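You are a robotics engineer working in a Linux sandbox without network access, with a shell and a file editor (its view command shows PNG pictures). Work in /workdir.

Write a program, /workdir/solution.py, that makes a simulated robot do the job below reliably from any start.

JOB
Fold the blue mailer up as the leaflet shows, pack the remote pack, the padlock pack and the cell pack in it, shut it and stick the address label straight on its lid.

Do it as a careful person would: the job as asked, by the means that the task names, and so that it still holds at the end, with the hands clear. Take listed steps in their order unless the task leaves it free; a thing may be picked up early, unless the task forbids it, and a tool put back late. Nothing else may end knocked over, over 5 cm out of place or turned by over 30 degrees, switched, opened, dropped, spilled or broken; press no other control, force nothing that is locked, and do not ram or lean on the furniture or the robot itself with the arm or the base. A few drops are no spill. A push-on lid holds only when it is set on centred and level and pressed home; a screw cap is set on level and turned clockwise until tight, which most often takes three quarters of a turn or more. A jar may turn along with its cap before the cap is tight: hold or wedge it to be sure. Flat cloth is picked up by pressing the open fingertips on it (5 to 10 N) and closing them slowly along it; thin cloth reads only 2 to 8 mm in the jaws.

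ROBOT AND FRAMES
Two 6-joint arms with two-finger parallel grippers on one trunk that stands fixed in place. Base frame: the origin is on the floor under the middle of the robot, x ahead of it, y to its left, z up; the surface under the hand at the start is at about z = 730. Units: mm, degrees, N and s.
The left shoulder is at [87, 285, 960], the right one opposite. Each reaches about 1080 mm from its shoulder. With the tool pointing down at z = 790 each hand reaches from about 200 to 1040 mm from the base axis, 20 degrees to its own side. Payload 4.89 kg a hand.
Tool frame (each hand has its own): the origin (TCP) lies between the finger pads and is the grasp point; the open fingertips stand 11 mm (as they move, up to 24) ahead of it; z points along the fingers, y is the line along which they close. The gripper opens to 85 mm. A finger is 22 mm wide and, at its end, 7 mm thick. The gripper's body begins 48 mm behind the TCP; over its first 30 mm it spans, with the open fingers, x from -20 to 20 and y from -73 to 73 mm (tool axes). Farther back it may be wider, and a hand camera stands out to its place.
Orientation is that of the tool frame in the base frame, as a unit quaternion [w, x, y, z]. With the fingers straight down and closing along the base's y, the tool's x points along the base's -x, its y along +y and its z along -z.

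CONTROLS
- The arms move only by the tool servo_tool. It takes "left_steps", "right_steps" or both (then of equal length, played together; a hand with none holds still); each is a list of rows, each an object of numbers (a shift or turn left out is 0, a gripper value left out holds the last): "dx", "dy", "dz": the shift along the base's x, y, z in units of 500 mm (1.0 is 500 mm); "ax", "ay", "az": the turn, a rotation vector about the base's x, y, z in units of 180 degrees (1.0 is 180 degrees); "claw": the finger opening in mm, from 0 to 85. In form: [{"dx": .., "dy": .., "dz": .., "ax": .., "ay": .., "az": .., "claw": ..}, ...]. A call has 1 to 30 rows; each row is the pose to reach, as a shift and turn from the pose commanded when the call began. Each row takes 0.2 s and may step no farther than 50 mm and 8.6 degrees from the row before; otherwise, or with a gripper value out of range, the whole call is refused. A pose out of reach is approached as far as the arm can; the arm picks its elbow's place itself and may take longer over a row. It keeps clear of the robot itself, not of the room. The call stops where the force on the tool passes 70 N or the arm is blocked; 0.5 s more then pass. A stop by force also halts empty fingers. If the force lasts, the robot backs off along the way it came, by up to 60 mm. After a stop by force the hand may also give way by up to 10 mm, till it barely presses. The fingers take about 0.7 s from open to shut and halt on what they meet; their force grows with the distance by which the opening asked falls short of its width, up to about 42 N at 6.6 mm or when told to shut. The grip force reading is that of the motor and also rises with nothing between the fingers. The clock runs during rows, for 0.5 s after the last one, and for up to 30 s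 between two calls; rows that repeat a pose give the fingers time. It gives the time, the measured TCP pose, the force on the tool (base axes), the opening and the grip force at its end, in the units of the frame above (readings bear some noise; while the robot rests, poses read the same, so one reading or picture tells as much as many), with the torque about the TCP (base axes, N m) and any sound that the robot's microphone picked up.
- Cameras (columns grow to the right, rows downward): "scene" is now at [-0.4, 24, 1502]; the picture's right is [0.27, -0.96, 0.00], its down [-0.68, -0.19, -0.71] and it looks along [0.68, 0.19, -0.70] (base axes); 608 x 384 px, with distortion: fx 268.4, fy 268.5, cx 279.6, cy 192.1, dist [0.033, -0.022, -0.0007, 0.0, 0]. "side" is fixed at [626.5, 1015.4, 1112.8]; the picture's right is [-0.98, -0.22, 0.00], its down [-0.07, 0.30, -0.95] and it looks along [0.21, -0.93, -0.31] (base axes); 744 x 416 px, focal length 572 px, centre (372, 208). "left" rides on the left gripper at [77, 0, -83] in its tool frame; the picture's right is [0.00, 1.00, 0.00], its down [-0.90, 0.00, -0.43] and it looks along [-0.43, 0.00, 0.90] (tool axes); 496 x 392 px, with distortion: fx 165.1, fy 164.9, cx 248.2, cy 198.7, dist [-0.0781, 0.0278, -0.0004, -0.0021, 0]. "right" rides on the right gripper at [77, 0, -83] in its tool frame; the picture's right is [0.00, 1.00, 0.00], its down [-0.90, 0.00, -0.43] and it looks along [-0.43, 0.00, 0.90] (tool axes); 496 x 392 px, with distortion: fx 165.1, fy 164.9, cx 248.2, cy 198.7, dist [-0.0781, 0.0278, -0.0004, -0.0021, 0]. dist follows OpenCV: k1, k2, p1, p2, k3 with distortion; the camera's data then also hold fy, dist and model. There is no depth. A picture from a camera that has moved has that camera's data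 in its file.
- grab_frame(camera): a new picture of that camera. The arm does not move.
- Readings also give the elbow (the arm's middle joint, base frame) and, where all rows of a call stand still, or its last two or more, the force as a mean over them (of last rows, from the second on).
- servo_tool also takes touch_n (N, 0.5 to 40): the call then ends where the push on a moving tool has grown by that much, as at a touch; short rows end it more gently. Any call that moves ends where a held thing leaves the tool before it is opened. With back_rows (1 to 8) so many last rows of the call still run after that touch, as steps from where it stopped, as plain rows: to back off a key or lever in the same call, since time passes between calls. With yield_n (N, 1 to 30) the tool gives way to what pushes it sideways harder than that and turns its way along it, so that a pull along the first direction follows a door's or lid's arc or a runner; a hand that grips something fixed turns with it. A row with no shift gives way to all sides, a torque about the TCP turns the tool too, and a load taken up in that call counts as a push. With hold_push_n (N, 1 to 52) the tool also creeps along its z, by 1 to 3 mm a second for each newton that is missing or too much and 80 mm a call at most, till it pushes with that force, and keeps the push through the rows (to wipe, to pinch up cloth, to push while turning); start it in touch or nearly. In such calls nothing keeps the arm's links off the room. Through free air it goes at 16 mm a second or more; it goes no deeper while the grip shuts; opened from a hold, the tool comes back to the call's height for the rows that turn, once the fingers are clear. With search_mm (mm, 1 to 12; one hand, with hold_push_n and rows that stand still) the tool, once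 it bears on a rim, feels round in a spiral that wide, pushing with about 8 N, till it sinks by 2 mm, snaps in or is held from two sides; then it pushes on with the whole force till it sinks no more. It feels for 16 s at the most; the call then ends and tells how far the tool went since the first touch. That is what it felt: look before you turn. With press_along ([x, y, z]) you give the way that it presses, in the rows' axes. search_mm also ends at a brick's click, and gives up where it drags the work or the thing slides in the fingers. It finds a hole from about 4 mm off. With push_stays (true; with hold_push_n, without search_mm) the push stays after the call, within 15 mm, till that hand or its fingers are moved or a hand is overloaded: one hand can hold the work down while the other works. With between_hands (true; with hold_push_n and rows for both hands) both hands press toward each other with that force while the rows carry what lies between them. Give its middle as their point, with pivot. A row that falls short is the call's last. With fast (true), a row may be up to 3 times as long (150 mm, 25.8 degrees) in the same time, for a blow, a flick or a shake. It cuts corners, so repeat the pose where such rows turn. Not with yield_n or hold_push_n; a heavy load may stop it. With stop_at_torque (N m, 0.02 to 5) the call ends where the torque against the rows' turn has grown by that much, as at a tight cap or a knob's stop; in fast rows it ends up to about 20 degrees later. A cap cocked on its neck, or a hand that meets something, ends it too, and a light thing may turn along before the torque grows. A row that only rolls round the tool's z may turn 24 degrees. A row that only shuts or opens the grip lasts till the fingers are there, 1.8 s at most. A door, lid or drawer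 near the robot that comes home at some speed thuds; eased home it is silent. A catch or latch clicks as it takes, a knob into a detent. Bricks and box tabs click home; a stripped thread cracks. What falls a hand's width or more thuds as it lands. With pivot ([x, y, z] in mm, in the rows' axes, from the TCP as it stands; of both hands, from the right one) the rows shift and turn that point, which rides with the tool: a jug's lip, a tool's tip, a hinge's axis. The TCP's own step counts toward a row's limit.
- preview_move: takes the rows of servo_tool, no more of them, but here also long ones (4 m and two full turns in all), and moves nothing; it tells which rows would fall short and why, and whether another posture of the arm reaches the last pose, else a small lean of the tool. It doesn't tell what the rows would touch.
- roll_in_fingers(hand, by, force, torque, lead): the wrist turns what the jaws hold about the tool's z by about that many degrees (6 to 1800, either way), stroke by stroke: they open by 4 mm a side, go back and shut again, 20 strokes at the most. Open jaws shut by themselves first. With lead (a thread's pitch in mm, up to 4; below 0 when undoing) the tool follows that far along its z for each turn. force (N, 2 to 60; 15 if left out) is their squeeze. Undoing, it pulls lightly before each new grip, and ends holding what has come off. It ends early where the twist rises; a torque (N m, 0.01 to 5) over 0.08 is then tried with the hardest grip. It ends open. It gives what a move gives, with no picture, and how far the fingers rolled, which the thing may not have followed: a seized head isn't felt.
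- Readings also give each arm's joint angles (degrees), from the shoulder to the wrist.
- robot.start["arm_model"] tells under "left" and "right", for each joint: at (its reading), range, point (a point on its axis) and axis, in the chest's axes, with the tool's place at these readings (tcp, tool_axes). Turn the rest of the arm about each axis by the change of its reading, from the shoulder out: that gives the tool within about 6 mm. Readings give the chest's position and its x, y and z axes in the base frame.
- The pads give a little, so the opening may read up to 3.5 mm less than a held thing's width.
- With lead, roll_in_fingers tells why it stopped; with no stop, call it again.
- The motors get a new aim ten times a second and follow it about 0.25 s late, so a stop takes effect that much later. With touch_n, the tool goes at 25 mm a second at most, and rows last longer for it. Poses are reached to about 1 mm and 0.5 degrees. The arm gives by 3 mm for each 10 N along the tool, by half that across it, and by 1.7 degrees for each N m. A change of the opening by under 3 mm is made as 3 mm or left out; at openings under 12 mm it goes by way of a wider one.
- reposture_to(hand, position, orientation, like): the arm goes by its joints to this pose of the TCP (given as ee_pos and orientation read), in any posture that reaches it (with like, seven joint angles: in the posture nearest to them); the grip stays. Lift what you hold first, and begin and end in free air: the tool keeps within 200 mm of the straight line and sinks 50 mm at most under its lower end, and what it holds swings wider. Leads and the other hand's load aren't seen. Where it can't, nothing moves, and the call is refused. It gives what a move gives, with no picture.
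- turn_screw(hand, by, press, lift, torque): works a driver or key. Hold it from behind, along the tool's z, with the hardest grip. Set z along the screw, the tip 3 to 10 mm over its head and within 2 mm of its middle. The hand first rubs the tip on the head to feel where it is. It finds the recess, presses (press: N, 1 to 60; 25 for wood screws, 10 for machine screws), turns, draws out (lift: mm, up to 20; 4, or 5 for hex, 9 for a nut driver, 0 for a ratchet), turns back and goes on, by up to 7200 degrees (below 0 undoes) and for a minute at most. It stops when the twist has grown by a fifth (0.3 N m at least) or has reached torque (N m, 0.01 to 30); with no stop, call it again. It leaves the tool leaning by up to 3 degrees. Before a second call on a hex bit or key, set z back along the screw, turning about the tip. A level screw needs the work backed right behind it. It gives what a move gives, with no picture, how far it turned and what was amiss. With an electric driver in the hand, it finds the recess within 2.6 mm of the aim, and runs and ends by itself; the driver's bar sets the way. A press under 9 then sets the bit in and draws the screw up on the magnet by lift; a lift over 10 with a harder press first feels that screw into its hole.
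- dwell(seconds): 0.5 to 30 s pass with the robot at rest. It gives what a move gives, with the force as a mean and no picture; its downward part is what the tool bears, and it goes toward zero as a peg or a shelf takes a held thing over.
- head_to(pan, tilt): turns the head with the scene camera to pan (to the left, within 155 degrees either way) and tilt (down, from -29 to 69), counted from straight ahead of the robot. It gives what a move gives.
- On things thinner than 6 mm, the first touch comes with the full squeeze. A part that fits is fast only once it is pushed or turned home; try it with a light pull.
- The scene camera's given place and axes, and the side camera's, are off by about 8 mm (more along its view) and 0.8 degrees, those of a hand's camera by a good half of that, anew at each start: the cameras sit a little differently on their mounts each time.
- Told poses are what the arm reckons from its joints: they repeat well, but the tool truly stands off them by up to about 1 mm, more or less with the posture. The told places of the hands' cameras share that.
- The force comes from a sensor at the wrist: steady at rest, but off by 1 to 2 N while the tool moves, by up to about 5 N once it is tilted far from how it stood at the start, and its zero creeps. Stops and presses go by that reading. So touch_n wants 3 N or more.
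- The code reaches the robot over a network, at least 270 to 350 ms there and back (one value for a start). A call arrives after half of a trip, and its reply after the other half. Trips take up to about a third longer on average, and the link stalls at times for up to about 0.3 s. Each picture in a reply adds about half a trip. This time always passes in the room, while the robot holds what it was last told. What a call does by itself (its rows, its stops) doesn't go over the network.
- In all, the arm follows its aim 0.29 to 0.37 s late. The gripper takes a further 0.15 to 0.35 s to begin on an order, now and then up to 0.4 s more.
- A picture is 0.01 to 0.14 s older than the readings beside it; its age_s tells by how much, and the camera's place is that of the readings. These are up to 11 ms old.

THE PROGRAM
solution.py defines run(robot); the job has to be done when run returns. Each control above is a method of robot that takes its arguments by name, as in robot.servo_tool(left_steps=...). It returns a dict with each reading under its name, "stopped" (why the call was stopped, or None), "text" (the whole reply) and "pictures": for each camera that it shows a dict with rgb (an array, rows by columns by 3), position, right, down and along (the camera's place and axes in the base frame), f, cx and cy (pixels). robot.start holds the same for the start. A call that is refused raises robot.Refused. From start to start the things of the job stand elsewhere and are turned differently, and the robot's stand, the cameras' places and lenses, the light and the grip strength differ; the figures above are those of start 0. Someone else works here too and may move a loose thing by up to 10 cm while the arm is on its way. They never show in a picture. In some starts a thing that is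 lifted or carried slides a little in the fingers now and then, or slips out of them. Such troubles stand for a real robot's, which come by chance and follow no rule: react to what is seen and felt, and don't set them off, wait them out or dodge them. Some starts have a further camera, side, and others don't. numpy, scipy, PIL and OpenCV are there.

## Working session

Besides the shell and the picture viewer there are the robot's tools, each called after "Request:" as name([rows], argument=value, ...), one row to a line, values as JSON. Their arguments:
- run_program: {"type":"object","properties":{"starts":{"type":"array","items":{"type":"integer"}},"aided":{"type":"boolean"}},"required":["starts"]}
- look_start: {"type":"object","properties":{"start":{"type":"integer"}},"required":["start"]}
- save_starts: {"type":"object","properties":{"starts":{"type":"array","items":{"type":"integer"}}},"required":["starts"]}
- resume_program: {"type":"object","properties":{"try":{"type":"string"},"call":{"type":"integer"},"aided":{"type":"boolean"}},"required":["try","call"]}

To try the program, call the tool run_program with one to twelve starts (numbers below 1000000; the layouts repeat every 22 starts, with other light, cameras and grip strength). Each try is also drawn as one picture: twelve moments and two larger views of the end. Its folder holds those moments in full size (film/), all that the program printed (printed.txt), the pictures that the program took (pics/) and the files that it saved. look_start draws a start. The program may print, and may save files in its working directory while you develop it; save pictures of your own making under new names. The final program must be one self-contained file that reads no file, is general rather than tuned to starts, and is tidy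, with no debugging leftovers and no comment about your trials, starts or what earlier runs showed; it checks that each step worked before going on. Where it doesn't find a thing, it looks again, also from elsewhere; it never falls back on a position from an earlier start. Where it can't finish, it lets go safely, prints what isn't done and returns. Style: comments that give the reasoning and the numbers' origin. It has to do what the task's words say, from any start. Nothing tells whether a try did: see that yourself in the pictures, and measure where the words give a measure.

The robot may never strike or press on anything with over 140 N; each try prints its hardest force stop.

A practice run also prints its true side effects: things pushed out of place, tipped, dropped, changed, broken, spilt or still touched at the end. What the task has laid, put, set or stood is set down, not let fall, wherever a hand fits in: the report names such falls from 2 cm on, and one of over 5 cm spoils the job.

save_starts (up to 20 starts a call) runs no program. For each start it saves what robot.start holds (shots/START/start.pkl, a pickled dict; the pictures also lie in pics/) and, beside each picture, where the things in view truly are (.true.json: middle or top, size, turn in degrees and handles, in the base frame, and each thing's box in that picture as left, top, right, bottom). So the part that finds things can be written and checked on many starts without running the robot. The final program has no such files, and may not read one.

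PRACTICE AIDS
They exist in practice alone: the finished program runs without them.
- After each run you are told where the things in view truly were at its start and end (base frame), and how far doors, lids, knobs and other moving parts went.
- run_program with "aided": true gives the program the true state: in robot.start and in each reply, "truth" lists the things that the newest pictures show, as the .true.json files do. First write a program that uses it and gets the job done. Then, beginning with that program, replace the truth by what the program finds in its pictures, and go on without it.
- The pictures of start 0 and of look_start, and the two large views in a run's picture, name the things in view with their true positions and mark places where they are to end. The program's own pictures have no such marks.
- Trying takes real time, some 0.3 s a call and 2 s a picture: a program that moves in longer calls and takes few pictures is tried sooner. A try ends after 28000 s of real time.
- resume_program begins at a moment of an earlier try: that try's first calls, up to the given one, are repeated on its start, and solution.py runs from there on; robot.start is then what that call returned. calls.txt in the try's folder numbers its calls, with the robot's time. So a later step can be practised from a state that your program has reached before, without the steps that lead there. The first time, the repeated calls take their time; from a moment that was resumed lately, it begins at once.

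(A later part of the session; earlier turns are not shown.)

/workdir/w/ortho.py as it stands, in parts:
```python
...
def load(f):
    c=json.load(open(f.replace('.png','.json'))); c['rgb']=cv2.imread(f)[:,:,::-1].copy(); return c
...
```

```bash
cd /workdir; cat w/sim.py
```

```text
"""My own stand-in for planning: mailer + two floating grippers, arms only by IK."""
import mujoco, numpy as np, cv2
from scipy.spatial.transform import Rotation as Rot
A=lambda *x: np.array(x,float)
def ik(h,p,R):
    s=1 if h=='left' else -1; z=R[:,2]; W3=np.array(p)-242*z; c=A(60,420*s,960); d=W3-c; r=np.hypot(*d[:2])
    psi=np.arctan2(d[1],d[0])+s*np.arcsin(134/r); f=A(np.cos(psi),np.sin(psi),0); n=A(-f[1],f[0],0)
    a6=np.cross(z,n); sn=np.linalg.norm(a6); a6/=sn; W2=W3-100*a6; e=W2-c; x,y=e@f,e[2]; D=np.hypot(x,y)
    slack=817.3-D; D=min(D,817.2); t=np.arctan2(y,x)+np.arccos((425**2+D*D-392.3**2)/(2*425*D))
    E=c+425*(f*np.cos(t)+A(0,0,np.sin(t))); m=-s*n; W1=W2-127*m
    q7=np.degrees(np.arctan2(np.cross(a6,-R[:,0])@z,a6@-R[:,0]))
    caps=dict(upper=(c+138*m,E+138*m,56),elbow=(E-45*m,E+190*m,58),fore=(E+7*m,W1,42),w1=(W1-45*m,W2,41),w2=(W2-50*a6,W3,40),w3=(W3-50*z,W3+100*z,40),grip=(W3+100*z,W3+150*z,40))
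    cam=np.array(p)+R@A(80,0,-92); caps['cam']=(cam-R[:,1]*8,cam+R[:,1]*8,24)
    return slack,sn,q7,caps
def segd(a,b,c,d):
    t=np.linspace(0,1,25)[:,None]; P=a+(b-a)*t; e=d-c; k=np.clip((P-c)@e/(e@e),0,1)[:,None]
    return np.linalg.norm(P-c-k*e,axis=1).min()
def armgap(cl,cr):
    return min((segd(a[0],a[1],b[0],b[1])-a[2]-b[2],i,j) for i,a in cl.items() for j,b in cr.items() if i not in('upper','elbow') or j not in('upper','elbow'))
PAN={}
def build(x,y,yaw,edge=610):
    meshes=[]
    def mesh(name,poly,rgb='.25 .42 .65 1',t=1.5):
        v=' '.join(f'{a/1e3} {b/1e3} {z/1e3}' for a,b in poly for z in(-t,t)); meshes.append(f'<mesh name="{name}" vertex="{v}"/>')
        return f'<geom name="{name}" type="mesh" mesh="{name}" class="card" rgba="{rgb}"/>'
    def body(name,pos,axis,L,poly,kids='',rgb='.25 .42 .65 1'):
        PAN[name]=L
        return f'<body name="{name}" pos="{pos[0]/1e3} {pos[1]/1e3} 0"><joint name="{name}" axis="{axis}" damping="{L*6e-6}" frictionloss="{L*4e-5}" armature="2e-5" stiffness="1"/>{mesh(name,poly,rgb)}{kids}</body>'
    rect=lambda a,b,c,d:[(a,c),(b,c),(b,d),(a,d)]
    def sides(f): return ''.join(f(s,'left' if s>0 else 'right') for s in(1,-1))
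    ear=lambda k,nm:sides(lambda s,n:body(f'{n} {nm} ear',(0,s*89.8),f'{s} 0 0',57,[(k*a,s*b) for a,b in[(2.5,0),(2.5,42),(5,46),(43,46),(57.5,22),(58.5,0)]],rgb='.2 .6 .6 1'))
    front=body('front wall',(-51.4,0),'0 1 0',180,rect(-62,0,-89.8,89.8),ear(-1,'front'))
    wings=sides(lambda s,n:body(f'{n} lid wing',(0,s*81.8),f'{s} 0 0',93,[(a,s*b) for a,b in[(2,0),(5,14),(14,29),(28,43),(46.5,53.5),(76,53.5),(95,0)]],rgb='.5 .4 .7 1'))
    tuck=body('tuck',(101.7,0),'0 -1 0',154,[(0,-77),(40,-77),(53,-71),(59,-57),(59,57),(53,71),(40,77),(0,77)],rgb='.5 .4 .7 1')
    back=body('back wall',(51.4,0),'0 -1 0',180,rect(0,62.4,-89.8,89.8),ear(1,'back')+body('lid',(62.4,0),'0 -1 0',164,rect(0,101.7,-81.8,81.8),wings+tuck,'.35 .5 .8 1'))
    def side(s,n):
        inner=body(f'{n} inner wall',(0,s*6.6),f'{s} 0 0',97,[(-48.7,0),(48.7,0),(45,s*61.2),(-45,s*61.2)],rgb='.4 .6 .85 1')
        top=body(f'{n} wall top',(0,s*63),f'{s} 0 0',97,rect(-48.7,48.7,0,s*6.6),inner)
        return body(f'{n} outer wall',(0,s*93.4),f'{s} 0 0',105,rect(-52.5,52.5,0,s*63),top)
    mail=f'<body name="base" pos="{x/1e3} {y/1e3} .7315" euler="0 0 {yaw}"><freejoint/>{mesh("base",rect(-51.4,51.4,-93.4,93.4))}{front}{back}{sides(side)}</body>'
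    def grip(h):
        def fing(s):
            e=f'euler="0 0 {0 if s>0 else 180}"'; n=f'{h}{s}'
            return f'''<body {e} gravcomp="1"><body pos="0 .0132 -.0775" gravcomp="1"><joint name="{n}a" class="f"/><geom class="g" name="{n}link" type="box" size=".0195 .005 .030" pos="0 .0185 .022" euler="-40 0 0"/>
            <body pos="0 .037 .044" gravcomp="1"><joint name="{n}b" class="f"/><geom class="g" name="{n}fol" type="box" size=".0135 .013 .006" pos="0 .009 -.003" euler="-20 0 0"/>
            <geom class="g" name="{n}pad" type="box" size=".011 .0035 .01875" pos="0 -.0042 .02575" rgba=".6 .6 .6 1"/></body></body>
            <body pos="0 .0306 -.0835" gravcomp="1"><joint name="{n}c" class="f"/><geom class="g" name="{n}drv" type="box" size=".009 .02 .006" pos="0 .016 -.002"/><geom class="g" name="{n}cpl" type="box" size=".0135 .006 .027" pos="0 .0346 .0197" euler="-7 0 0"/></body></body>'''
        return f'''<body name="m{h}" mocap="true"/><body name="{h}" gravcomp="1"><freejoint name="{h}"/><inertial pos="0 0 0" mass="1" diaginertia=".006 .006 .006"/>
        <body gravcomp="1"><geom class="g" name="{h}palm" type="box" size=".02 .04 .014" pos="0 0 -.076"/></body><body gravcomp="1"><geom class="g" name="{h}body" type="cylinder" size=".039 .045" pos="0 0 -.127"/></body><body gravcomp="1"><geom class="g" name="{h}w3" type="cylinder" size=".04 .06" pos="0 0 -.232" rgba=".6 .8 .9 1"/></body>
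        <body gravcomp="1"><geom class="g" name="{h}cam" type="box" size=".021 .021 .012" pos=".082 0 -.094" euler="0 -25.5 0" rgba=".5 .1 .1 1"/></body><body gravcomp="1"><geom class="g" name="{h}brk" type="capsule" size=".007" fromto=".035 0 -.135 .08 0 -.105"/></body>{fing(1)}{fing(-1)}</body>'''
    act=''.join(f'<position joint="{h}{s}{j}" kp="{60 if j=="b" else 25}" kv=".2" forcerange="{"-9 9" if j=="b" else "-2.3 2.3"}"/>' for h in('left','right') for s in(1,-1) for j in 'ac')
    eq=''.join(f'<joint joint1="{h}{s}b" joint2="{h}{s}a" polycoef="0 -1 0 0 0" solref=".003 1" solimp=".99 .999 .001"/>' for h in('left','right') for s in(1,-1))
    return f'''<mujoco><option timestep=".001" integrator="implicitfast" cone="elliptic" impratio="10"/>
    <default><geom solref=".003 1" solimp=".97 .995 .001"/><default class="card"><geom density="160" friction=".37" contype="1" conaffinity="7"/></default>
    <default class="g"><geom rgba=".25 .25 .25 1" friction=".55" contype="2" conaffinity="4" mass=".02"/></default><default class="f"><joint axis="1 0 0" armature=".003" damping=".05"/></default></default>
    <asset>{"".join(meshes)}</asset><worldbody><geom name="table" type="box" size=".3 .7 .015" pos="{edge/1e3+.3} -.1 .715" rgba=".8 .68 .5 1" friction=".37" contype="4" conaffinity="0"/>{mail}{grip("left")}{grip("right")}</worldbody>
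    <contact>{"".join(f'<exclude body1="{n} outer wall" body2="{n} inner wall"/>' for n in("left","right"))}</contact><equality>{eq}</equality><actuator>{act}</actuator></mujoco>'''
def wang(w): return np.arctan2(37,44)-np.arcsin((37-(85-w)/2)/57.5)
class Fake:
    class Refused(Exception): pass
    def __init__(s,x=690,y=200,yaw=0,edge=610,angles={},quiet=False):
        s.m=m=mujoco.MjModel.from_xml_string(build(x,y,yaw,edge)); s.d=d=mujoco.MjData(m); s.t=0; s.shots=[]; s.notes=[]
        s.names=list(PAN); s.qa=np.array([m.joint(n).qposadr[0] for n in s.names]); s.ji=np.array([m.joint(n).id for n in s.names]); s.L=np.array([PAN[n] for n in s.names])
        s.mx=np.zeros(len(s.qa)); s.mn=s.mx.copy(); s.latch={}
        for n,(a,mx) in angles.items(): i=s.names.index(n); d.qpos[s.qa[i]]=np.radians(a); s.mx[i]=mx
        s.cmd={'left':[A(540,400,1000),np.diag([-1.,1,-1]),85.],'right':[A(560,-100,1000),np.diag([-1.,1,-1]),85.]}
        s.aim={h:[v[0].copy(),v[1].copy(),v[2]] for h,v in s.cmd.items()}
        for h,v in s.cmd.items(): d.joint(h).qpos[:]=[*v[0]/1e3,0,0,1,0]
        s.F={h:np.zeros(3) for h in s.cmd}; mujoco.mj_forward(m,d); s.reset(); s.run(0.3); s.start=s.read()
    def reset(s): s.worst={'gap':(999,),'slack':(999,),'sing':(9,),'q7':0}; s.touch={}
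    def crease(s):
        q=np.degrees(s.d.qpos[s.qa]); s.mx=np.maximum(s.mx,q); s.mn=np.minimum(s.mn,q)
        rest=lambda a:np.interp(a,[0,8,22,55,87,136,180],[0,0,7,25,43,75,102])
        r=rest(s.mx)-rest(-s.mn); big=np.maximum(s.mx,-s.mn); M=np.interp(big,[0,8,14,40,180],[0,.13,.18,.16,.17])*s.L/180
        k=np.where(big<8,.13/8*s.L/180,M/np.maximum(big-rest(big),1))
        for n,v in s.latch.items(): i=s.names.index(n); r[i]=v; k[i]=.1
        s.m.qpos_spring[s.qa]=np.radians(r); s.m.jnt_stiffness[s.ji]=np.degrees(k)
        for n in('left','right'):
            a=[q[s.names.index(f'{n} {x}')] for x in('outer wall','wall top','inner wall')]
            if abs(a[0]-90)<5 and abs(sum(a)-270)<3 and f'{n} outer wall' not in s.latch:
                s.notes.append('click'); s.latch.update({f'{n} {x}':90 for x in('outer wall','wall top','inner wall')})
    def pose(s,h): b=s.d.body(h); return b.xpos*1e3,b.xmat.reshape(3,3).copy()
    def run(s,T,frm=None):
        m,d=s.m,s.d; n=int(round(T/.004)); rv={h:Rot.from_matrix(s.cmd[h][1]@frm[h][1].T).as_rotvec() for h in frm or{}}
        Q=np.zeros(4);q0=np.zeros(4);dq=np.zeros(4);e=np.zeros(3);Qs={}
        for h in s.cmd:
            R=Rot.from_rotvec(np.outer(np.arange(1,n+1)/n,rv[h]))*Rot.from_matrix(frm[h][1]) if h in rv else Rot.from_matrix(np.tile(s.cmd[h][1],(n,1,1)))
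            Qs[h]=R.as_quat()[:,[3,0,1,2]]
        for i in range(n):
            for k,(h,(p,R,w)) in enumerate(s.cmd.items()):
                if h in rv: p=frm[h][0]+(p-frm[h][0])*(i+1)/n
                b=d.body(h); j=d.joint(h); Rb=b.xmat.reshape(3,3); err=p/1e3-b.xpos; z=Rb[:,2]
                F=6700*err-3400*z*(z@err)-130*j.qvel[:3]; mujoco.mju_subQuat(e,Qs[h][i],b.xquat)
                d.xfrc_applied[b.id]=np.r_[F,Rb@(34*e-.8*j.qvel[3:])]; s.F[h]=-F
                s.aim[h][2]+=np.clip(w-s.aim[h][2],-.5,.5); d.ctrl[4*k:4*k+4]=wang(s.aim[h][2])
            s.crease(); mujoco.mj_step(m,d,4)
        s.t+=T; f=np.zeros(6)
        for i,c in enumerate(d.contact):
            a,b=m.geom(c.geom1).name,m.geom(c.geom2).name
            if (a[-3:] in('pad','fol','ink','cpl','drv','alm','ody','cam','brk','tw3'))!=(b[-3:] in('pad','fol','ink','cpl','drv','alm','ody','cam','brk','tw3')):
                mujoco.mj_contactForce(m,d,i,f); key='~'.join(sorted((a,b))).replace('left','L').replace('right','R').replace('-1','').replace('1','').replace(' ',''); s.touch[key]=max(s.touch.get(key,0),f[0])
        K={h:ik(h,*s.cmd[h][:2]) for h in s.cmd}
        s.worst['gap']=min(s.worst['gap'],armgap(K['left'][3],K['right'][3]))
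        if np.linalg.norm(s.cmd['left'][0]-s.cmd['right'][0])<260:
            G=[[g for g in range(m.ngeom) if m.geom(g).name.startswith(h) and ' ' not in m.geom(g).name] for h in s.cmd]
            s.worst['gap']=min(s.worst['gap'],min((1e3*mujoco.mj_geomDistance(m,d,a,b,.2,None),m.geom(a).name,m.geom(b).name) for a in G[0] for b in G[1] if np.linalg.norm(d.geom_xpos[a]-d.geom_xpos[b])<.3))
        for h in K: s.worst['q7']=max(s.worst['q7'],abs(K[h][2])); s.worst['slack']=min(s.worst['slack'],(K[h][0],h)); s.worst['sing']=min(s.worst['sing'],(K[h][1],h))
    def read(s,stopped=None):
        r=dict(stopped=stopped,time_s=s.t,text='\n'.join('sound '+n for n in s.notes),pictures={}); s.notes=[]
        for h in s.cmd:
            p,R=s.pose(h); r[h+'_ee_pos']=list(p); r[h+'_orientation']=list(s.d.body(h).xquat); r[h+'_contact_force']=list(s.F[h])
            r[h+'_grip_width']=sum(42.5-37+57.5*np.sin(np.arctan2(37,44)-s.d.joint(f'{h}{k}a').qpos[0]) for k in(1,-1))
        p,R=s.pose('base')
        r['truth']=[dict(name='blue mailer',centre=list(p),yaw=np.degrees(np.arctan2(R[1,0],R[0,0]))-90,tilt=round(np.degrees(np.arccos(min(1,R[2,2])))))]+[dict(name='blue mailer '+n,now=np.degrees(s.d.qpos[a])) for n,a in zip(s.names,s.qa)]
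        return r
    def report(s):
        w=s.worst; o=f" gap{w['gap'][0]:.0f}{w['gap'][1:]}"*bool(w['gap'][0]<30)+f" slack{w['slack'][0]:.0f}{w['slack'][1][0] if len(w['slack'])>1 else ''}"*bool(w['slack'][0]<40)+f" sing{w['sing'][0]:.2f}"*bool(w['sing'][0]<.4)
        o+=f" q7={w['q7']:.0f}"*bool(w['q7']>150)+' '+' '.join(f'{k}:{v:.0f}' for k,v in s.touch.items() if v>.3); s.reset(); return o
    def servo_tool(s,left_steps=None,right_steps=None,touch_n=None,**kw):
        S={h:v for h,v in(('left',left_steps),('right',right_steps)) if v}; c0={h:list(s.cmd[h]) for h in S}; F0={h:s.F[h].copy() for h in S}
        for i in range(len(next(iter(S.values())))):
            new={}
            for h,v in S.items():
                r=v[i]; new[h]=[c0[h][0]+500*A(*(r.get(k,0) for k in('dx','dy','dz'))),Rot.from_rotvec(np.pi*A(*(r.get(k,0) for k in('ax','ay','az')))).as_matrix()@c0[h][1],r.get('claw',s.cmd[h][2])]
            n=max(1,int(max(np.linalg.norm(new[h][0]-s.cmd[h][0]) for h in S)/1)) if touch_n else 1; old={h:list(s.cmd[h]) for h in S}
            for j in range(1,n+1):
                frm={h:list(s.cmd[h]) for h in S}
                for h in S: s.cmd[h]=[old[h][0]+(new[h][0]-old[h][0])*j/n,*new[h][1:]]
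                s.run(.2 if n==1 else .04,frm)
                if touch_n and any(np.linalg.norm(s.F[h]-F0[h])>touch_n+3.3 for h in S):
                    for h in s.cmd: s.cmd[h][0]=s.pose(h)[0]
                    s.run(.3); return s.read('stopped in touch')
        s.run(.3); return s.read()
    def dwell(s,seconds): s.run(min(seconds,1)); return s.read()
    def view(s,az,el,ctr=None,W=400,H=330,span=420):
        ctr=s.pose('base')[0]+A(0,0,60) if ctr is None else ctr; a,e=np.radians([az,el]); f=-A(np.cos(a)*np.cos(e),np.sin(a)*np.cos(e),np.sin(e)); r=np.cross(f,[0,0,1]); r/=np.linalg.norm(r); dn=np.cross(f,r)
        X,Y=np.meshgrid((np.arange(W)-W/2)*span/W,(np.arange(H)-H/2)*span/W); V=f*1500+X[...,None]*r+Y[...,None]*dn; V/=np.linalg.norm(V,axis=2,keepdims=True)
        g=np.zeros(W*H,np.int32); D=np.zeros(W*H); N=np.zeros((W*H,3)); o=(ctr-1500*f)/1e3; V=V.reshape(-1,3)
        for i in range(W*H): mujoco.mj_ray(s.m,s.d,o,V[i],None,1,-1,g[i:i+1],N[i])
        sh=.55+.45*np.abs(N.reshape(-1,3)@(A(.3,.5,.8))); im=np.where(g[:,None]<0,1,s.m.geom_rgba[g,:3]*sh[:,None]).reshape(H,W,3); g=g.reshape(H,W)
        im[1:,1:][(g[1:,1:]!=g[:-1,1:])|(g[1:,1:]!=g[1:,:-1])]*=.4
        return (np.clip(im,0,1)[...,::-1]*255).astype(np.uint8)
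    def grab_frame(s,camera): return dict(s.read(),pictures={camera:None})
    def snap(s,tag,views=((150,25),)):
        for v in views:
            im=s.view(*v).copy(); cv2.putText(im,tag,(4,14),0,.5,(0,0,200)); s.shots.append(im)
    def sheet(s,f='/workdir/w/m.jpg',cols=4):
        I=s.shots+[s.shots[0]*0]*(-len(s.shots)%cols); cv2.imwrite(f,np.vstack([np.hstack(I[i:i+cols]) for i in range(0,len(I),cols)]))
```

View /workdir/w/leaf.png

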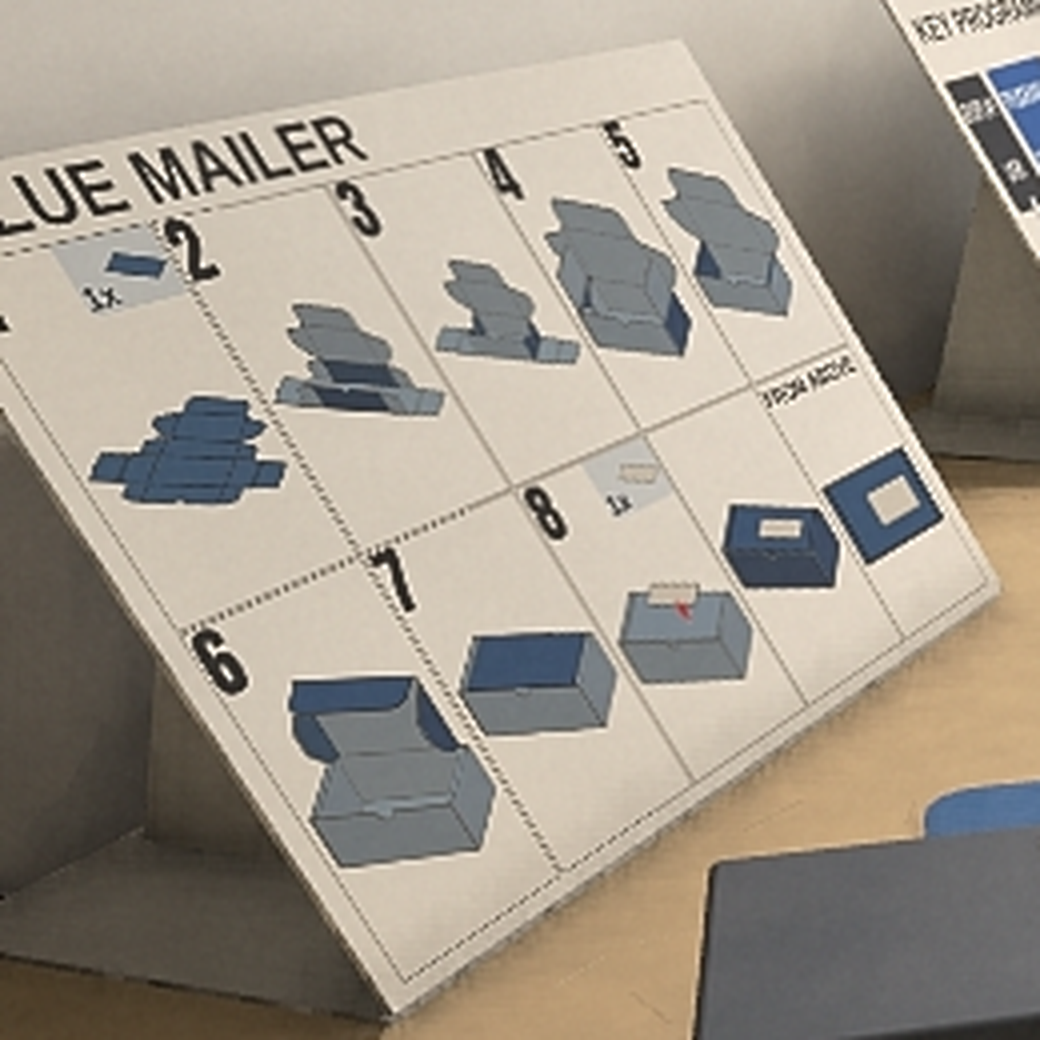

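View /workdir/start0/pics/000_side.png

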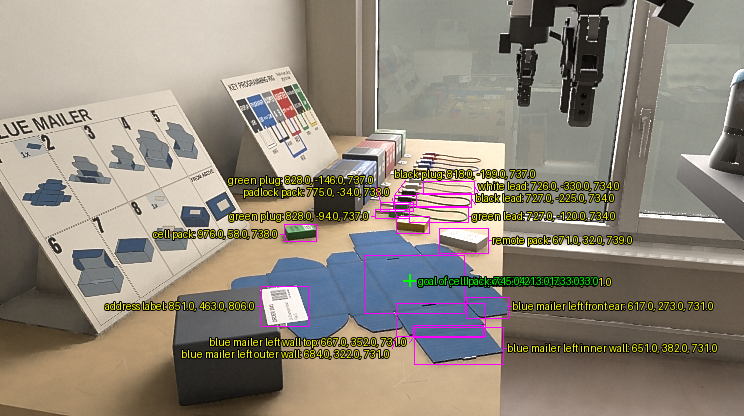

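View /workdir/runs/010_start2/film.png

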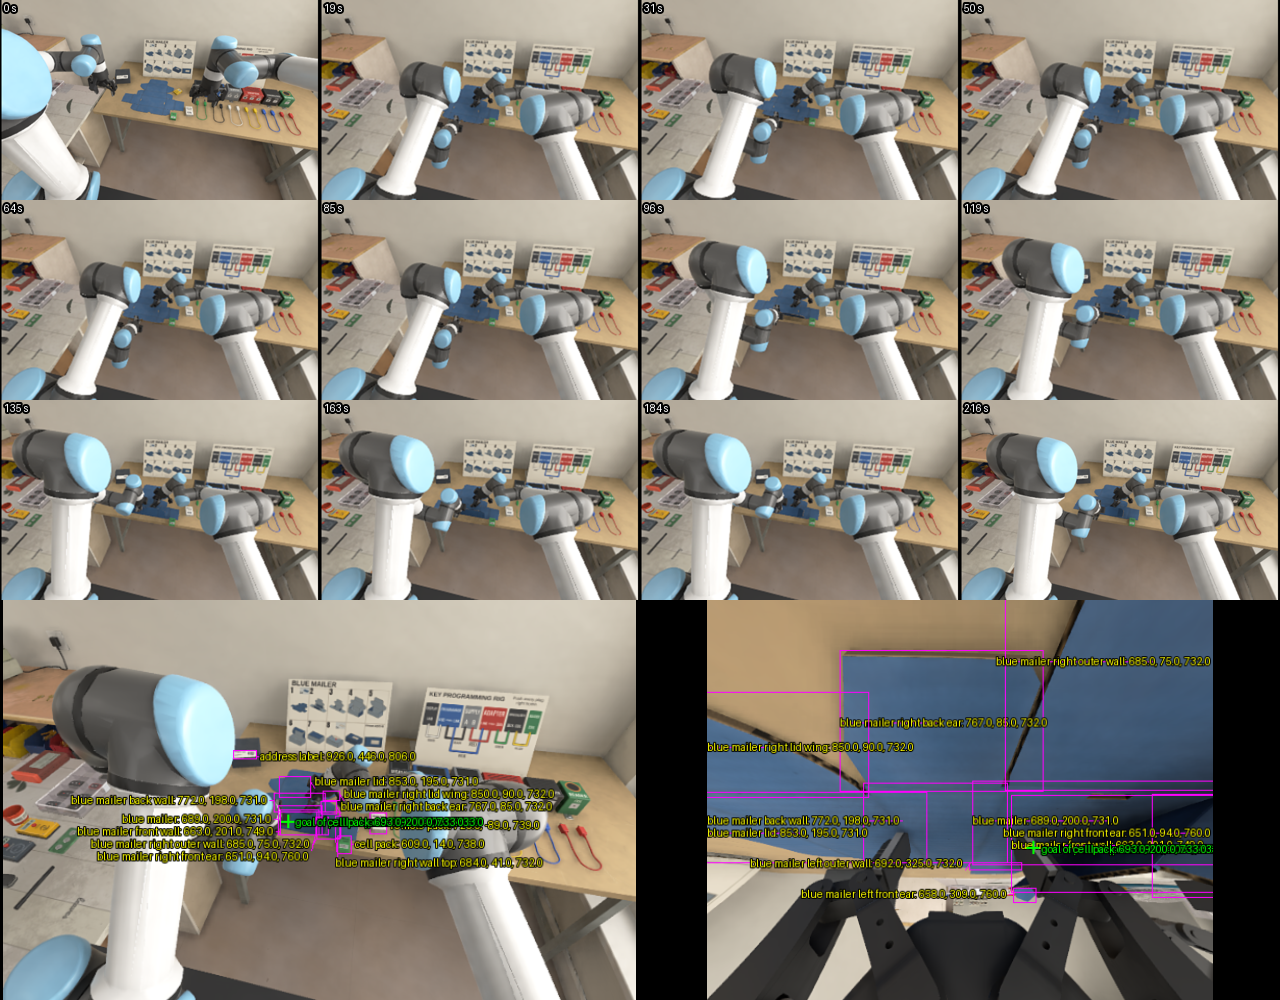

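```bash
cd /workdir; ls runs/009_start2 runs/010_start2; for i in 006 007 008 009; do echo == $i; ls runs/${i}_start2 | tr '\n' ' '; head -c 1500 runs/${i}_start2/log.txt 2>/dev/null || head -c 1500 runs/${i}_start2/printed.txt; done; cat w/lg w/last; head -12 runs/010_start2/calls.txt; python3 - <<'E'
import json,glob
t=json.load(open(glob.glob('shots/2/pics/*scene.true.json')[0]))
t=t if isinstance(t,list) else t.get('things',t)
for x in t: print(x)
E
```

```text
runs/009_start2:
calls.txt
film
film.png
log.txt
pics
printed.txt
solution.py

runs/010_start2:
calls.txt
film
film.png
log.txt
pics
printed.txt
solution.py
== 006
calls.txt film film.png log.txt pics printed.txt solution.py #3 press t8 L[-140.7   39.9  120.3] F[ 0.1  0.2 -0.1] w0 R[ 10.1 -39.9   8.3] F[-5.2 -2.7 18.2] w0
      M[0. 0. 1.] y-1 t0 LfE=0 RI=-0 RO=0 RT=-0 RbE=0 RfE=0 RlidW=0 b=0 f=0 lid=-0
#6 side table t12 L[-129.4   50.    -0.3] F[0.1 0.  0.2] w0 R[ 10.1 -40.2   8.7] F[-0.7 -1.3  1.4] w0 STOP:row 1 (left hand): the force on the tool changed by as much
      M[0. 0. 1.] y-1 t0 LO=0 LfE=0 RI=-0 RO=0 RT=-0 RbE=0 RfE=0 RlidW=0 b=-0 f=0
#7 edge -114 t14 L[-125.1   50.2   -0.5] F[-1.4  1.1  2.2] w0 R[ 10.1 -40.1   8.7] F[-0.3 -1.4  0.7] w0
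      M[0. 0. 1.] y-1 t0 LO=0 LfE=0 RI=-0 RO=0 RT=-0 RbE=0 RfE=0 RlidW=0 b=-0 f=-0
#8 edge -113 t15 L[-124.2   50.2   -0.5] F[-0.9 -0.2 -0.1] w0 R[ 10.2 -40.1   8.7] F[-0.3 -0.7  1.7] w0
      M[1. 0. 1.] y-1 t0 LO=0 LfE=0 RI=-0 RO=0 RT=-0 RbE=0 RfE=0 RlidW=0 b=-0 f=0
#9 edge -112 t17 L[-123.7   50.5   -0.6] F[-2.4 -0.   2.8] w0 R[ 10.3 -40.3   8.7] F[ 0.3 -1.2  1.8] w0
      M[1. 0. 1.] y-2 t0 LO=0 LfE=0 RI=-0 RO=0 RT=-0 RbE=0 RfE=0 RlidW=0 b=0 f=-0
#10 edge -111 t18 L[-122.1   50.3   -0.5] F[-3.   1.5  3. ] w0 R[ 10.1 -40.7   9. ] F[ 0.7 -1.4  1.9] w0
      M[ 2. -1.  1.] y-2 t0 LO=0 LfE=0 RI=-0 RO=0 RT=-0 RbE=0 RfE=0 RlidW=0 b=-0 f=0
#11 edge -110 t20 L[-121.6   50.    -0.3] F[-2.1  1.  -0.1] w0 R[ 10.2 -40.7   9. ] F[ 0.8 -1.6  1.9] w0
      M[ 3.  -0.9  1. ] y-2 t0 LO=0 LfE=0 RI=-0 RO=0 RT=-0 RbE=0 RfE=0 RlidW=0 b=-0 f=0
#13 a2 t22 L[-120.8   50.     1.5] F[-0.2 -0.3 -0.2] w0 R[ 10.1 -40.6   9. ] F[ 0.7 -1.4  1.9] w0
      M[ 3.  -0.9  1. ] y-3 t== 007
calls.txt film film.png log.txt pics printed.txt solution.py #3 press t8 L[-140.7   39.9  120.4] F[ 0.1  0.3 -0.1] w0 R[ 10.1 -39.9   8.2] F[-6.2 -2.8 21.9] w0
      M[0. 0. 1.] y-1 t0 LfE=0 RI=-0 RO=0 RT=-0 RbE=0 RfE=0 RlidW=0 b=0 f=0 lid=-0
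#6 side t13 L[-127.8   50.4   -0.2] F[ 0.  -0.1  0.1] w0 R[ 10.2 -39.9   8.2] F[-5.8 -2.8 21.8] w0
      M[0. 0. 1.] y-1 t0 LO=0 LfE=0 RI=-0 RO=0 RT=-0 RbE=0 RfE=0 RlidW=0 b=0 f=0
#7 edge -113 t14 L[-125.1   49.7    0.1] F[-2.3  0.3  0.5] w0 R[ 10.2 -39.9   8.2] F[-5.7 -2.6 21.7] w0
      M[0. 0. 1.] y-1 t0 LO=0 LfE=0 RI=-0 RO=0 RT=-0 RbE=0 RfE=0 RlidW=0 b=0 f=0
#8 edge -112 t16 L[-124.1   50.2   -0.3] F[-3.5  0.3  0.9] w0 R[ 10.6 -40.2   8.5] F[-4.4 -2.5 21.7] w0
      M[1. 0. 1.] y-1 t0 LO=0 LfE=0 RI=-0 RO=0 RT=-0 RbE=0 RfE=0 RlidW=0 b=0 f=-0
#9 edge -111 t18 L[-123.4   50.4    0.1] F[-4.1  1.8  0.5] w0 R[ 10.9 -40.3   8.5] F[-3.3 -3.  21.4] w0
      M[1. 0. 1.] y-2 t0 LO=0 LfE=0 RI=-0 RO=0 RT=-0 RbE=0 RfE=0 RlidW=0 b=0 f=0
#10 edge -110 t19 L[-123.4   50.4   -0. ] F[-3.8  1.7  0.3] w0 R[ 10.8 -40.3   8.5] F[-3.5 -3.  21.3] w0
      M[2. 0. 1.] y-2 t0 LO=0 LfE=0 RI=-0 RO=0 RT=-0 RbE=0 RfE=0 RlidW=0 b=0 f=0
#11 a1 t20 L[-122.9   50.4    0.1] F[-4.8  1.9  0.3] w0 R[ 11.1 -40.4   8.5] F[-3.1 -2.8 21. ] w0
      M[2. 0. 1.] y-2 t0 LO=0 LfE=0 RI=-0 RO=0 RT=-0 RbE=0 RfE=0 RlidW=0 b=0 f=0
#12 a2 t22 L[-122.8   50.2    1.3] F[-2.6 -0.2 -0.4] w0 R[ 11.1 -40.4   8.5] F[-2.8 -2.7 21.2] w0
      M[2. 0. 1.] y-2 t0 LO=0 LfE=0 RI=-0 RO=0 RT=-0 RbE=0 RfE=0 RlidW=0 b=0 f=1
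#13 a4 t24 L[-121.    50.1    4.6] F[-== 008
calls.txt film film.png log.txt pics printed.txt solution.py #3 press t8 L[-140.9   40.1  120.5] F[ 0.3  0.1 -0.1] w0 R[ 69.9 -29.4   8.2] F[-5.  -2.4 20.9] w86
      M[0. 0. 1.] y-1 t0 LbE=0 LlidW=0 RO=0 RT=0 RbE=0 RfE=0 RlidW=0 b=-0 f=-0 lid=0
#6 pre1 t12 L[-120.2   25.     0.1] F[-1.4 -0.3 -0.2] w0 R[ 70.  -29.4   8.1] F[-4.6 -2.2 21. ] w86
      M[0. 0. 1.] y-1 t0 LbE=0 LfE=-0 RO=0 RT=-0 RbE=0 RfE=0 RlidW=0 b=-0 f=0 lid=0
#7 pre2 t14 L[-119.7   25.6    0.3] F[-3.4 -0.4 -0.3] w0 R[ 70.2 -29.4   8.1] F[-3.7 -1.9 21. ] w86
      M[0. 0. 1.] y-1 t0 LbE=0 LfE=-0 RO=0 RT=-0 RbE=0 RfE=0 RlidW=0 b=-0 f=0 lid=0
#8 pre3 t15 L[-119.4   25.6   -0.2] F[-5.3  1.5 -0.3] w0 R[ 70.3 -29.4   8.1] F[-3.2 -2.  20.4] w86
      M[0. 0. 1.] y-1 t0 LbE=0 LfE=0 RO=0 RT=-0 RbE=0 RfE=0 RlidW=0 b=-0 f=0 lid=0
#9 pre4 t17 L[-118.7   25.6   -0.2] F[-6.4  1.3  0.5] w0 R[ 70.7 -29.7   8.4] F[-1.4 -1.6 20.5] w86
      M[1. 0. 1.] y-1 t0 LbE=0 LfE=0 RO=0 RT=-0 RbE=0 RfE=0 RlidW=0 b=-0 f=0 lid=0
#10 a3 t19 L[-118.7   25.4    2.3] F[-5.4  1.4 -0.9] w0 R[ 70.7 -29.7   8.4] F[-1.3 -1.5 20.6] w86
      M[1. 0. 1.] y-1 t0 LbE=0 LfE=0 RO=0 RT=-0 RbE=0 RfE=0 RlidW=0 b=-0 f=2 lid=0
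#11 a6 t21 L[-118.4   25.5    5.3] F[-4.9  1.3 -1.6] w0 R[ 70.8 -29.7   8.4] F[-1.4 -1.5 20.7] w86
      M[1. 0. 1.] y-1 t0 LbE=0 LfE=0 RO=0 RT=-0 RbE=0 RfE=0 RlidW=0 b=-0 f=5 lid=0
#12 a10 t23 L[-117.6   25.5    8.9] F[-5.3  1.3 -2. ] w0 R[ 70.9 -29.7   8.4] F[-1.  -1.5 20.7] w86
      M[1. 0. 2.] y-1 t0 LbE=0 LfE=0 RO=0 RT=-0 RbE=0 RfE=0 RlidW=0 b=-0 f=8 lid=0
#13 a15 t25 L[-114.5   25.    14.9== 009
calls.txt film film.png log.txt pics printed.txt solution.py #3 press t8 L[-100.7   40.   120.4] F[ 0.1  0.5 -0.2] w60 R[ 70.  -30.    8.4] F[-6.3 -2.9 24.1] w86
      M[0. 0. 1.] y-1 t0 LbE=0 LfE=-0 LlidW=0 RO=0 RT=-0 RbE=0 RlidW=0 b=-0 f=-0 lid=0
#6 edge t14 L[-82.9  24.7   2.6] F[-4.5 -1.2  1.4] w61 R[ 70.2 -30.    8.4] F[-4.7 -2.3 23.7] w86
      M[0. 0. 1.] y-1 t0 LO=-0 LfE=-0 RO=0 RT=-0 RbE=0 RfE=0 RlidW=0 b=-0 f=-0 lid=0
#7 push t16 L[-79.3  25.1   4.7] F[-2.8 -0.5  4.7] w61 R[ 70.7 -29.6   8.5] F[-2.4 -1.4 23.2] w86
      M[1. 0. 1.] y-1 t0 LO=0 LfE=0 RO=0 RT=-0 RbE=0 RfE=0 RlidW=0 b=-0 f=-0 lid=0
#8 lift t18 L[-71.8  25.2   5.1] F[-0.7 -0.5 -0.3] w60 R[ 70.8 -29.6   8.5] F[-2.5 -1.8 23.1] w86
      M[1. 0. 1.] y-1 t0 LO=0 LfE=0 RO=0 RT=-0 RbE=0 RfE=0 RlidW=0 b=-0 f=-0 lid=0
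#9 lift t20 L[-57.5  25.1   8.5] F[-0.5 -0.1 -0.3] w60 R[ 70.8 -29.6   8.5] F[-2.7 -1.5 23.4] w86
      M[1. 0. 1.] y-1 t0 LO=0 LfE=0 RO=0 RT=-0 RbE=0 RfE=0 RlidW=0 b=-0 f=-0 lid=0
#10 lift t22 L[-43.3  25.1  11.4] F[-0.3 -0.4  0.1] w60 R[ 70.8 -29.6   8.5] F[-2.6 -1.4 23.9] w86
      M[1. 0. 1.] y-1 t0 LO=0 LfE=0 RO=0 RT=-0 RbE=0 RfE=0 RlidW=0 b=-0 f=-0 lid=0
#11 lift t24 L[-28.2  25.4  14.1] F[ 0.2  0.  -0.3] w60 R[ 70.8 -29.6   8.5] F[-2.3 -1.5 23.7] w86
      M[1. 0. 1.] y-1 t0 LO=0 LT=-0 LfE=0 RO=0 RT=-0 RbE=0 RlidW=0 b=-0 f=-0 lid=0
#12 lift t26 L[-13.3  25.7  17.8] F[-0.2 -0.3 -0.2] w60 R[ 70.8 -29.6   8.5] F[-2.4 -1.4 23.3] w86
      M[1. 0. 1.] y-1 t0 LO=0 LT=-0 LbE=0 LfE=0 RO=0 RbE=0 RlidW=0 b=-0 f=-0 lid=0
#13 lift t28 L[ 1.7 25.6 20.4] F[-0.6  0#!/bin/bash
D=$(/workdir/w/last ${1:-1}); echo $D; sed -E 's/the force on the tool changed.*asked[^M]*/touch /' $D/log.txt; tail -8 $D/printed.txt | cut -c1-300
#!/bin/bash
ls -d /workdir/runs/* | sort | tail -${1:-1} | head -1
1 3.6 s servo_tool
2 5.0 s servo_tool
3 7.5 s servo_tool
4 10.9 s servo_tool
5 13.0 s servo_tool
6 14.7 s servo_tool
7 16.2 s servo_tool
8 16.6 s grab_frame
9 19.0 s servo_tool
10 20.9 s servo_tool
11 22.9 s servo_tool
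12 24.8 s servo_tool
{'name': 'blue mailer', 'centre': [773.0, 171.0, 731.0], 'size': [186.0, 103.0, 3.0], 'yaw': -91.0, 'tilt': 0, 'foot_top_z': [730.0, 733.0], 'box': [262, 182, 316, 209]}
{'name': 'remote pack', 'centre': [723.0, -89.0, 739.0], 'size': [46.0, 76.0, 18.0], 'yaw': -84.0, 'tilt': 0, 'foot_top_z': [730.0, 748.0], 'box': [352, 204, 368, 224]}
{'name': 'blue mailer inside', 'top': [777.0, 171.0, 733.0], 'size': [142.0, 76.0], 'yaw': -91.0}
{'name': 'padlock pack', 'centre': [910.0, -1.0, 738.0], 'size': [40.0, 58.0, 17.0], 'yaw': 45.0, 'tilt': 0, 'foot_top_z': [730.0, 747.0], 'box': [330, 170, 348, 183]}
{'name': 'cell pack', 'centre': [658.0, 10.0, 738.0], 'size': [36.0, 54.0, 16.0], 'yaw': -90.0, 'tilt': 0, 'foot_top_z': [730.0, 746.0], 'box': [323, 215, 337, 232]}
{'name': 'address label', 'centre': [926.0, 446.0, 806.0], 'size': [89.0, 44.0, 0.0], 'yaw': -72.0, 'tilt': 0, 'foot_top_z': [805.0, 806.0], 'box': [221, 144, 243, 152]}
{'name': 'blue mailer left front ear', 'centre': [694.0, 285.0, 731.0], 'handles': [[698.0, 302.0, 731.0]], 'moves': 'turns', 'axis': [1.0, -0.02, 0.0], 'pivot': [691.0, 262.0, 731.0], 'now': -0.0, 'shut_open': [90.0, 0.0], 'box': [247, 199, 263, 212]}
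{'name': 'green lead', 'centre': [727.0, -170.0, 734.0], 'corners': [[681.0, -193.0, 732.0], [794.0, -196.0, 737.0], [794.0, -144.0, 737.0], [681.0, -147.0, 732.0]], 'top_z': 738.0, 'box': [375, 202, 395, 231]}
{'name': 'blue mailer left inner wall', 'centre': [777.0, 365.0, 731.0], 'handles': [[778.0, 388.0, 731.0]], 'moves': 'turns', 'axis': [1.0, -0.02, 0.0], 'pivot': [776.0, 334.0, 731.0], 'now': -0.0, 'shut_open': [90.0, 0.0], 'box': [230, 179, 252, 197]}
{'name': 'blue mailer left wall top', 'centre': [776.0, 331.0, 731.0], 'moves': 'turns', 'axis': [1.0, -0.02, 0.0], 'pivot': [776.0, 327.0, 731.0], 'now': -0.0, 'shut_open': [90.0, 0.0], 'box': [245, 181, 254, 197]}
{'name': 'blue mailer left outer wall', 'centre': [776.0, 296.0, 731.0], 'moves': 'turns', 'axis': [1.0, -0.02, 0.0], 'pivot': [775.0, 264.0, 731.0], 'now': -0.0, 'shut_open': [90.0, 0.0], 'box': [246, 180, 270, 201]}
{'name': 'blue mailer right front ear', 'centre': [689.0, 60.0, 731.0], 'handles': [[693.0, 43.0, 731.0]], 'moves': 'turns', 'axis': [-1.0, 0.02, 0.0], 'pivot': [687.0, 83.0, 731.0], 'now': -0.0, 'shut_open': [90.0, 0.0], 'box': [309, 209, 324, 222]}
{'name': 'blue mailer front wall', 'centre': [690.0, 173.0, 731.0], 'moves': 'turns', 'axis': [0.02, 1.0, 0.0], 'pivot': [722.0, 172.0, 731.0], 'now': 0.0, 'shut_open': [90.0, 0.0], 'box': [259, 201, 311, 222]}
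{'name': 'black lead', 'centre': [726.0, -275.0, 734.0], 'corners': [[681.0, -298.0, 732.0], [794.0, -301.0, 737.0], [794.0, -249.0, 737.0], [681.0, -252.0, 732.0]], 'top_z': 738.0, 'box': [406, 206, 428, 235]}
{'name': 'blue mailer right inner wall', 'centre': [769.0, -23.0, 731.0], 'handles': [[769.0, -46.0, 731.0]], 'moves': 'turns', 'axis': [-1.0, 0.02, 0.0], 'pivot': [770.0, 8.0, 731.0], 'now': -0.0, 'shut_open': [90.0, 0.0], 'box': [332, 193, 352, 214]}
{'name': 'blue mailer right wall top', 'centre': [770.0, 11.0, 731.0], 'moves': 'turns', 'axis': [-1.0, 0.02, 0.0], 'pivot': [770.0, 15.0, 731.0], 'now': -0.0, 'shut_open': [90.0, 0.0], 'box': [330, 193, 335, 211]}
```

```bash
cd /workdir; cat runs/009_start2/solution.py; cat runs/008_start2/solution.py; cat runs/008_start2/log.txt | grep -v '^  ' | head -20 | cut -c1-120;  cat runs/008_start2/log.txt | grep '^  ' | grep -o ' f=[-0-9]*' | tr '\n' ' '
```

```text
import sys; sys.path.insert(0,'/workdir/w')
from lib import *
def run(robot):
    b=B(robot); b.frame(); T=b.T
    RR=rx(35)@rz(90)@DOWN      # right hand leans to the right
    b.go(right=T((70,-30,100),RR,85),left=T((-100,40,120),rz(-90)@DOWN,60))
    b.go(right=T((70,-30,14),RR,85))
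    b.go('press',right=T((70,-30,-6),RR,85),step=2,wait=2)
    L=61.5; v=25; at=(0,-30,0); RL=ry(-4)@rz(-90)@DOWN
    b.go(left=T((-118,v,6),RL,60,at))
    b.go(left=T((-114,v,0.2),RL,60,at),step=2)
    b.go('edge',left=T((-111,v,0.2),RL,60,at),step=2)
    ax=[float(x) for x in b.F[:,0]]
    def up(dz,du=0):
        p,R=b.cmd['left']; return (p+A(0,0,dz)+b.F[:,0]*du,R,60)
    b.go('push',left=up(0),hold_push_n=9,press_along=ax,wait=4)
    for i in range(10):
        b.go('lift',left=up(3,0.3*i),hold_push_n=9,press_along=ax,step=1,wait=2)
    b.pic()
import sys; sys.path.insert(0,'/workdir/w')
from lib import *
def run(robot):
    b=B(robot); b.frame(); T=b.T
    RR=rx(35)@rz(90)@DOWN      # right hand leans to the right
    b.go(right=T((70,-30,100),RR,85),left=T((-140,40,120),rz(-90)@DOWN,0))
    b.go(right=T((70,-30,14),RR,85))
    b.go('press',right=T((70,-30,-4),RR,85),step=2,wait=2)
    L=61.5; v=25; at=(0,7,0)
    def P(a,pre,tilt,r=L,dz=-1.2):
        return T((-51.4-(r-pre)*cosd(a),v,1+dz+(r-pre)*sind(a)),ry(-tilt)@rz(-90)@DOWN,0,at)
    b.go(left=T((-118,v,6),rz(-90)@DOWN,0,at))
    b.go(left=P(0,-3,0),step=2)
    for pre in (1,2,3,4): b.go(f'pre{pre}',left=P(0,pre,0),wait=1)
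    for a,t in ((3,0),(6,0),(10,0),(15,5),(20,10),(25,20),(30,30)):
        b.go(f'a{a}',left=P(a,4,t),step=1.5,astep=2,wait=2)
    b.pic()
    b.go('under',left=P(30,20,30,dz=-5),step=2,wait=2)
    for a in (45,60,90,110,130,150,170):
        t=30 if a<100 else 10
        def Q(a): return T((-51.4-45*cosd(a)-1.3*sind(a),v,1+45*sind(a)-1.3*cosd(a)),ry(-t)@rz(-90)@DOWN,0,at)
        b.go(f'to{a}',left=[Q(x) for x in range(20,a+1,5)],step=8,wait=3)
        if a in(90,130,170): b.pic()
        b.go(f'off',left=[Q(x) for x in range(a,9,-5)][:-1]+[T((-125,v,20),ry(-t)@rz(-90)@DOWN,0,at)]*(a>100),step=8,wait=3)
    b.dwell(5,'dw'); b.dwell(20,'dw')
#3 press t8 L[-140.9   40.1  120.5] F[ 0.3  0.1 -0.1] w0 R[ 69.9 -29.4   8.2] F[-5.  -2.4 20.9] w86
#6 pre1 t12 L[-120.2   25.     0.1] F[-1.4 -0.3 -0.2] w0 R[ 70.  -29.4   8.1] F[-4.6 -2.2 21. ] w86
#7 pre2 t14 L[-119.7   25.6    0.3] F[-3.4 -0.4 -0.3] w0 R[ 70.2 -29.4   8.1] F[-3.7 -1.9 21. ] w86
#8 pre3 t15 L[-119.4   25.6   -0.2] F[-5.3  1.5 -0.3] w0 R[ 70.3 -29.4   8.1] F[-3.2 -2.  20.4] w86
#9 pre4 t17 L[-118.7   25.6   -0.2] F[-6.4  1.3  0.5] w0 R[ 70.7 -29.7   8.4] F[-1.4 -1.6 20.5] w86
#10 a3 t19 L[-118.7   25.4    2.3] F[-5.4  1.4 -0.9] w0 R[ 70.7 -29.7   8.4] F[-1.3 -1.5 20.6] w86
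#11 a6 t21 L[-118.4   25.5    5.3] F[-4.9  1.3 -1.6] w0 R[ 70.8 -29.7   8.4] F[-1.4 -1.5 20.7] w86
#12 a10 t23 L[-117.6   25.5    8.9] F[-5.3  1.3 -2. ] w0 R[ 70.9 -29.7   8.4] F[-1.  -1.5 20.7] w86
#13 a15 t25 L[-114.5   25.    14.9] F[-0.6 -0.1 -0.5] w0 R[ 71.1 -29.7   8.5] F[-0.6 -1.5 20.5] w86
#14 a20 t27 L[-112.6   25.3   18.7] F[ 0.1 -0.2  0.1] w0 R[ 71.1 -29.7   8.5] F[-0.6 -1.4 20.6] w86
#15 a25 t30 L[-110.6   25.2   22. ] F[-0.9 -0.5 -0.5] w0 R[ 71.1 -29.7   8.4] F[-0.9 -1.5 21. ] w86
#16 a30 t32 L[-107.6   24.8   24.8] F[-0.9 -1.  -0.7] w0 R[ 71.1 -29.7   8.4] F[-0.6 -1.5 20.7] w86
#18 under t36 L[-93.5  25.1  12.8] F[-1.9 -1.2 -0.3] w0 R[ 71.1 -29.7   8.4] F[-0.7 -1.5 20.8] w86
#19 to45 t39 L[-89.9  24.9  28.4] F[-1.2 -1.2 -0.4] w0 R[ 71.1 -29.7   8.4] F[-0.7 -1.4 20.6] w86
#20 off t42 L[-101.1   24.8    7.8] F[-0.8 -1.1 -0.1] w0 R[ 71.1 -29.7   8.4] F[-0.7 -1.5 20.6] w86
#21 to60 t45 L[-81.1  25.1  35.2] F[-1.3 -1.3 -0.5] w0 R[ 71.1 -29.7   8.4] F[-0.8 -1.3 20.6] w86
#22 off t49 L[-101.3   24.8    8. ] F[-1.  -1.7  0.2] w0 R[ 71.1 -29.7   8.4] F[-0.7 -1.4 20.4] w86
#23 to90 t53 L[-58.7  25.2  42.6] F[-1.8 -0.9 -0.5] w0 R[ 71.1 -29.7   8.4] F[-0.8 -1.3 20.5] w86
#25 off t58 L[-101.2   24.8    7.5] F[-1.1 -1.4 -0.1] w0 R[ 71.1 -29.7   8.4] F[-0.7 -1.3 20.6] w86
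#26 to110 t64 L[-44.4  25.3  42.6] F[-1.2 -0.  -0.3] w0 R[ 71.  -29.7   8.4] F[-0.7 -1.4 20.6] w86
 f=-0  f=0  f=0  f=0  f=0  f=2  f=5  f=8  f=0  f=0  f=0  f=0  f=0  f=0  f=0  f=0  f=0  f=0  f=0  f=0  f=0  f=0  f=0  f=0  f=0  f=0  f=0  f=0  f=0 
```

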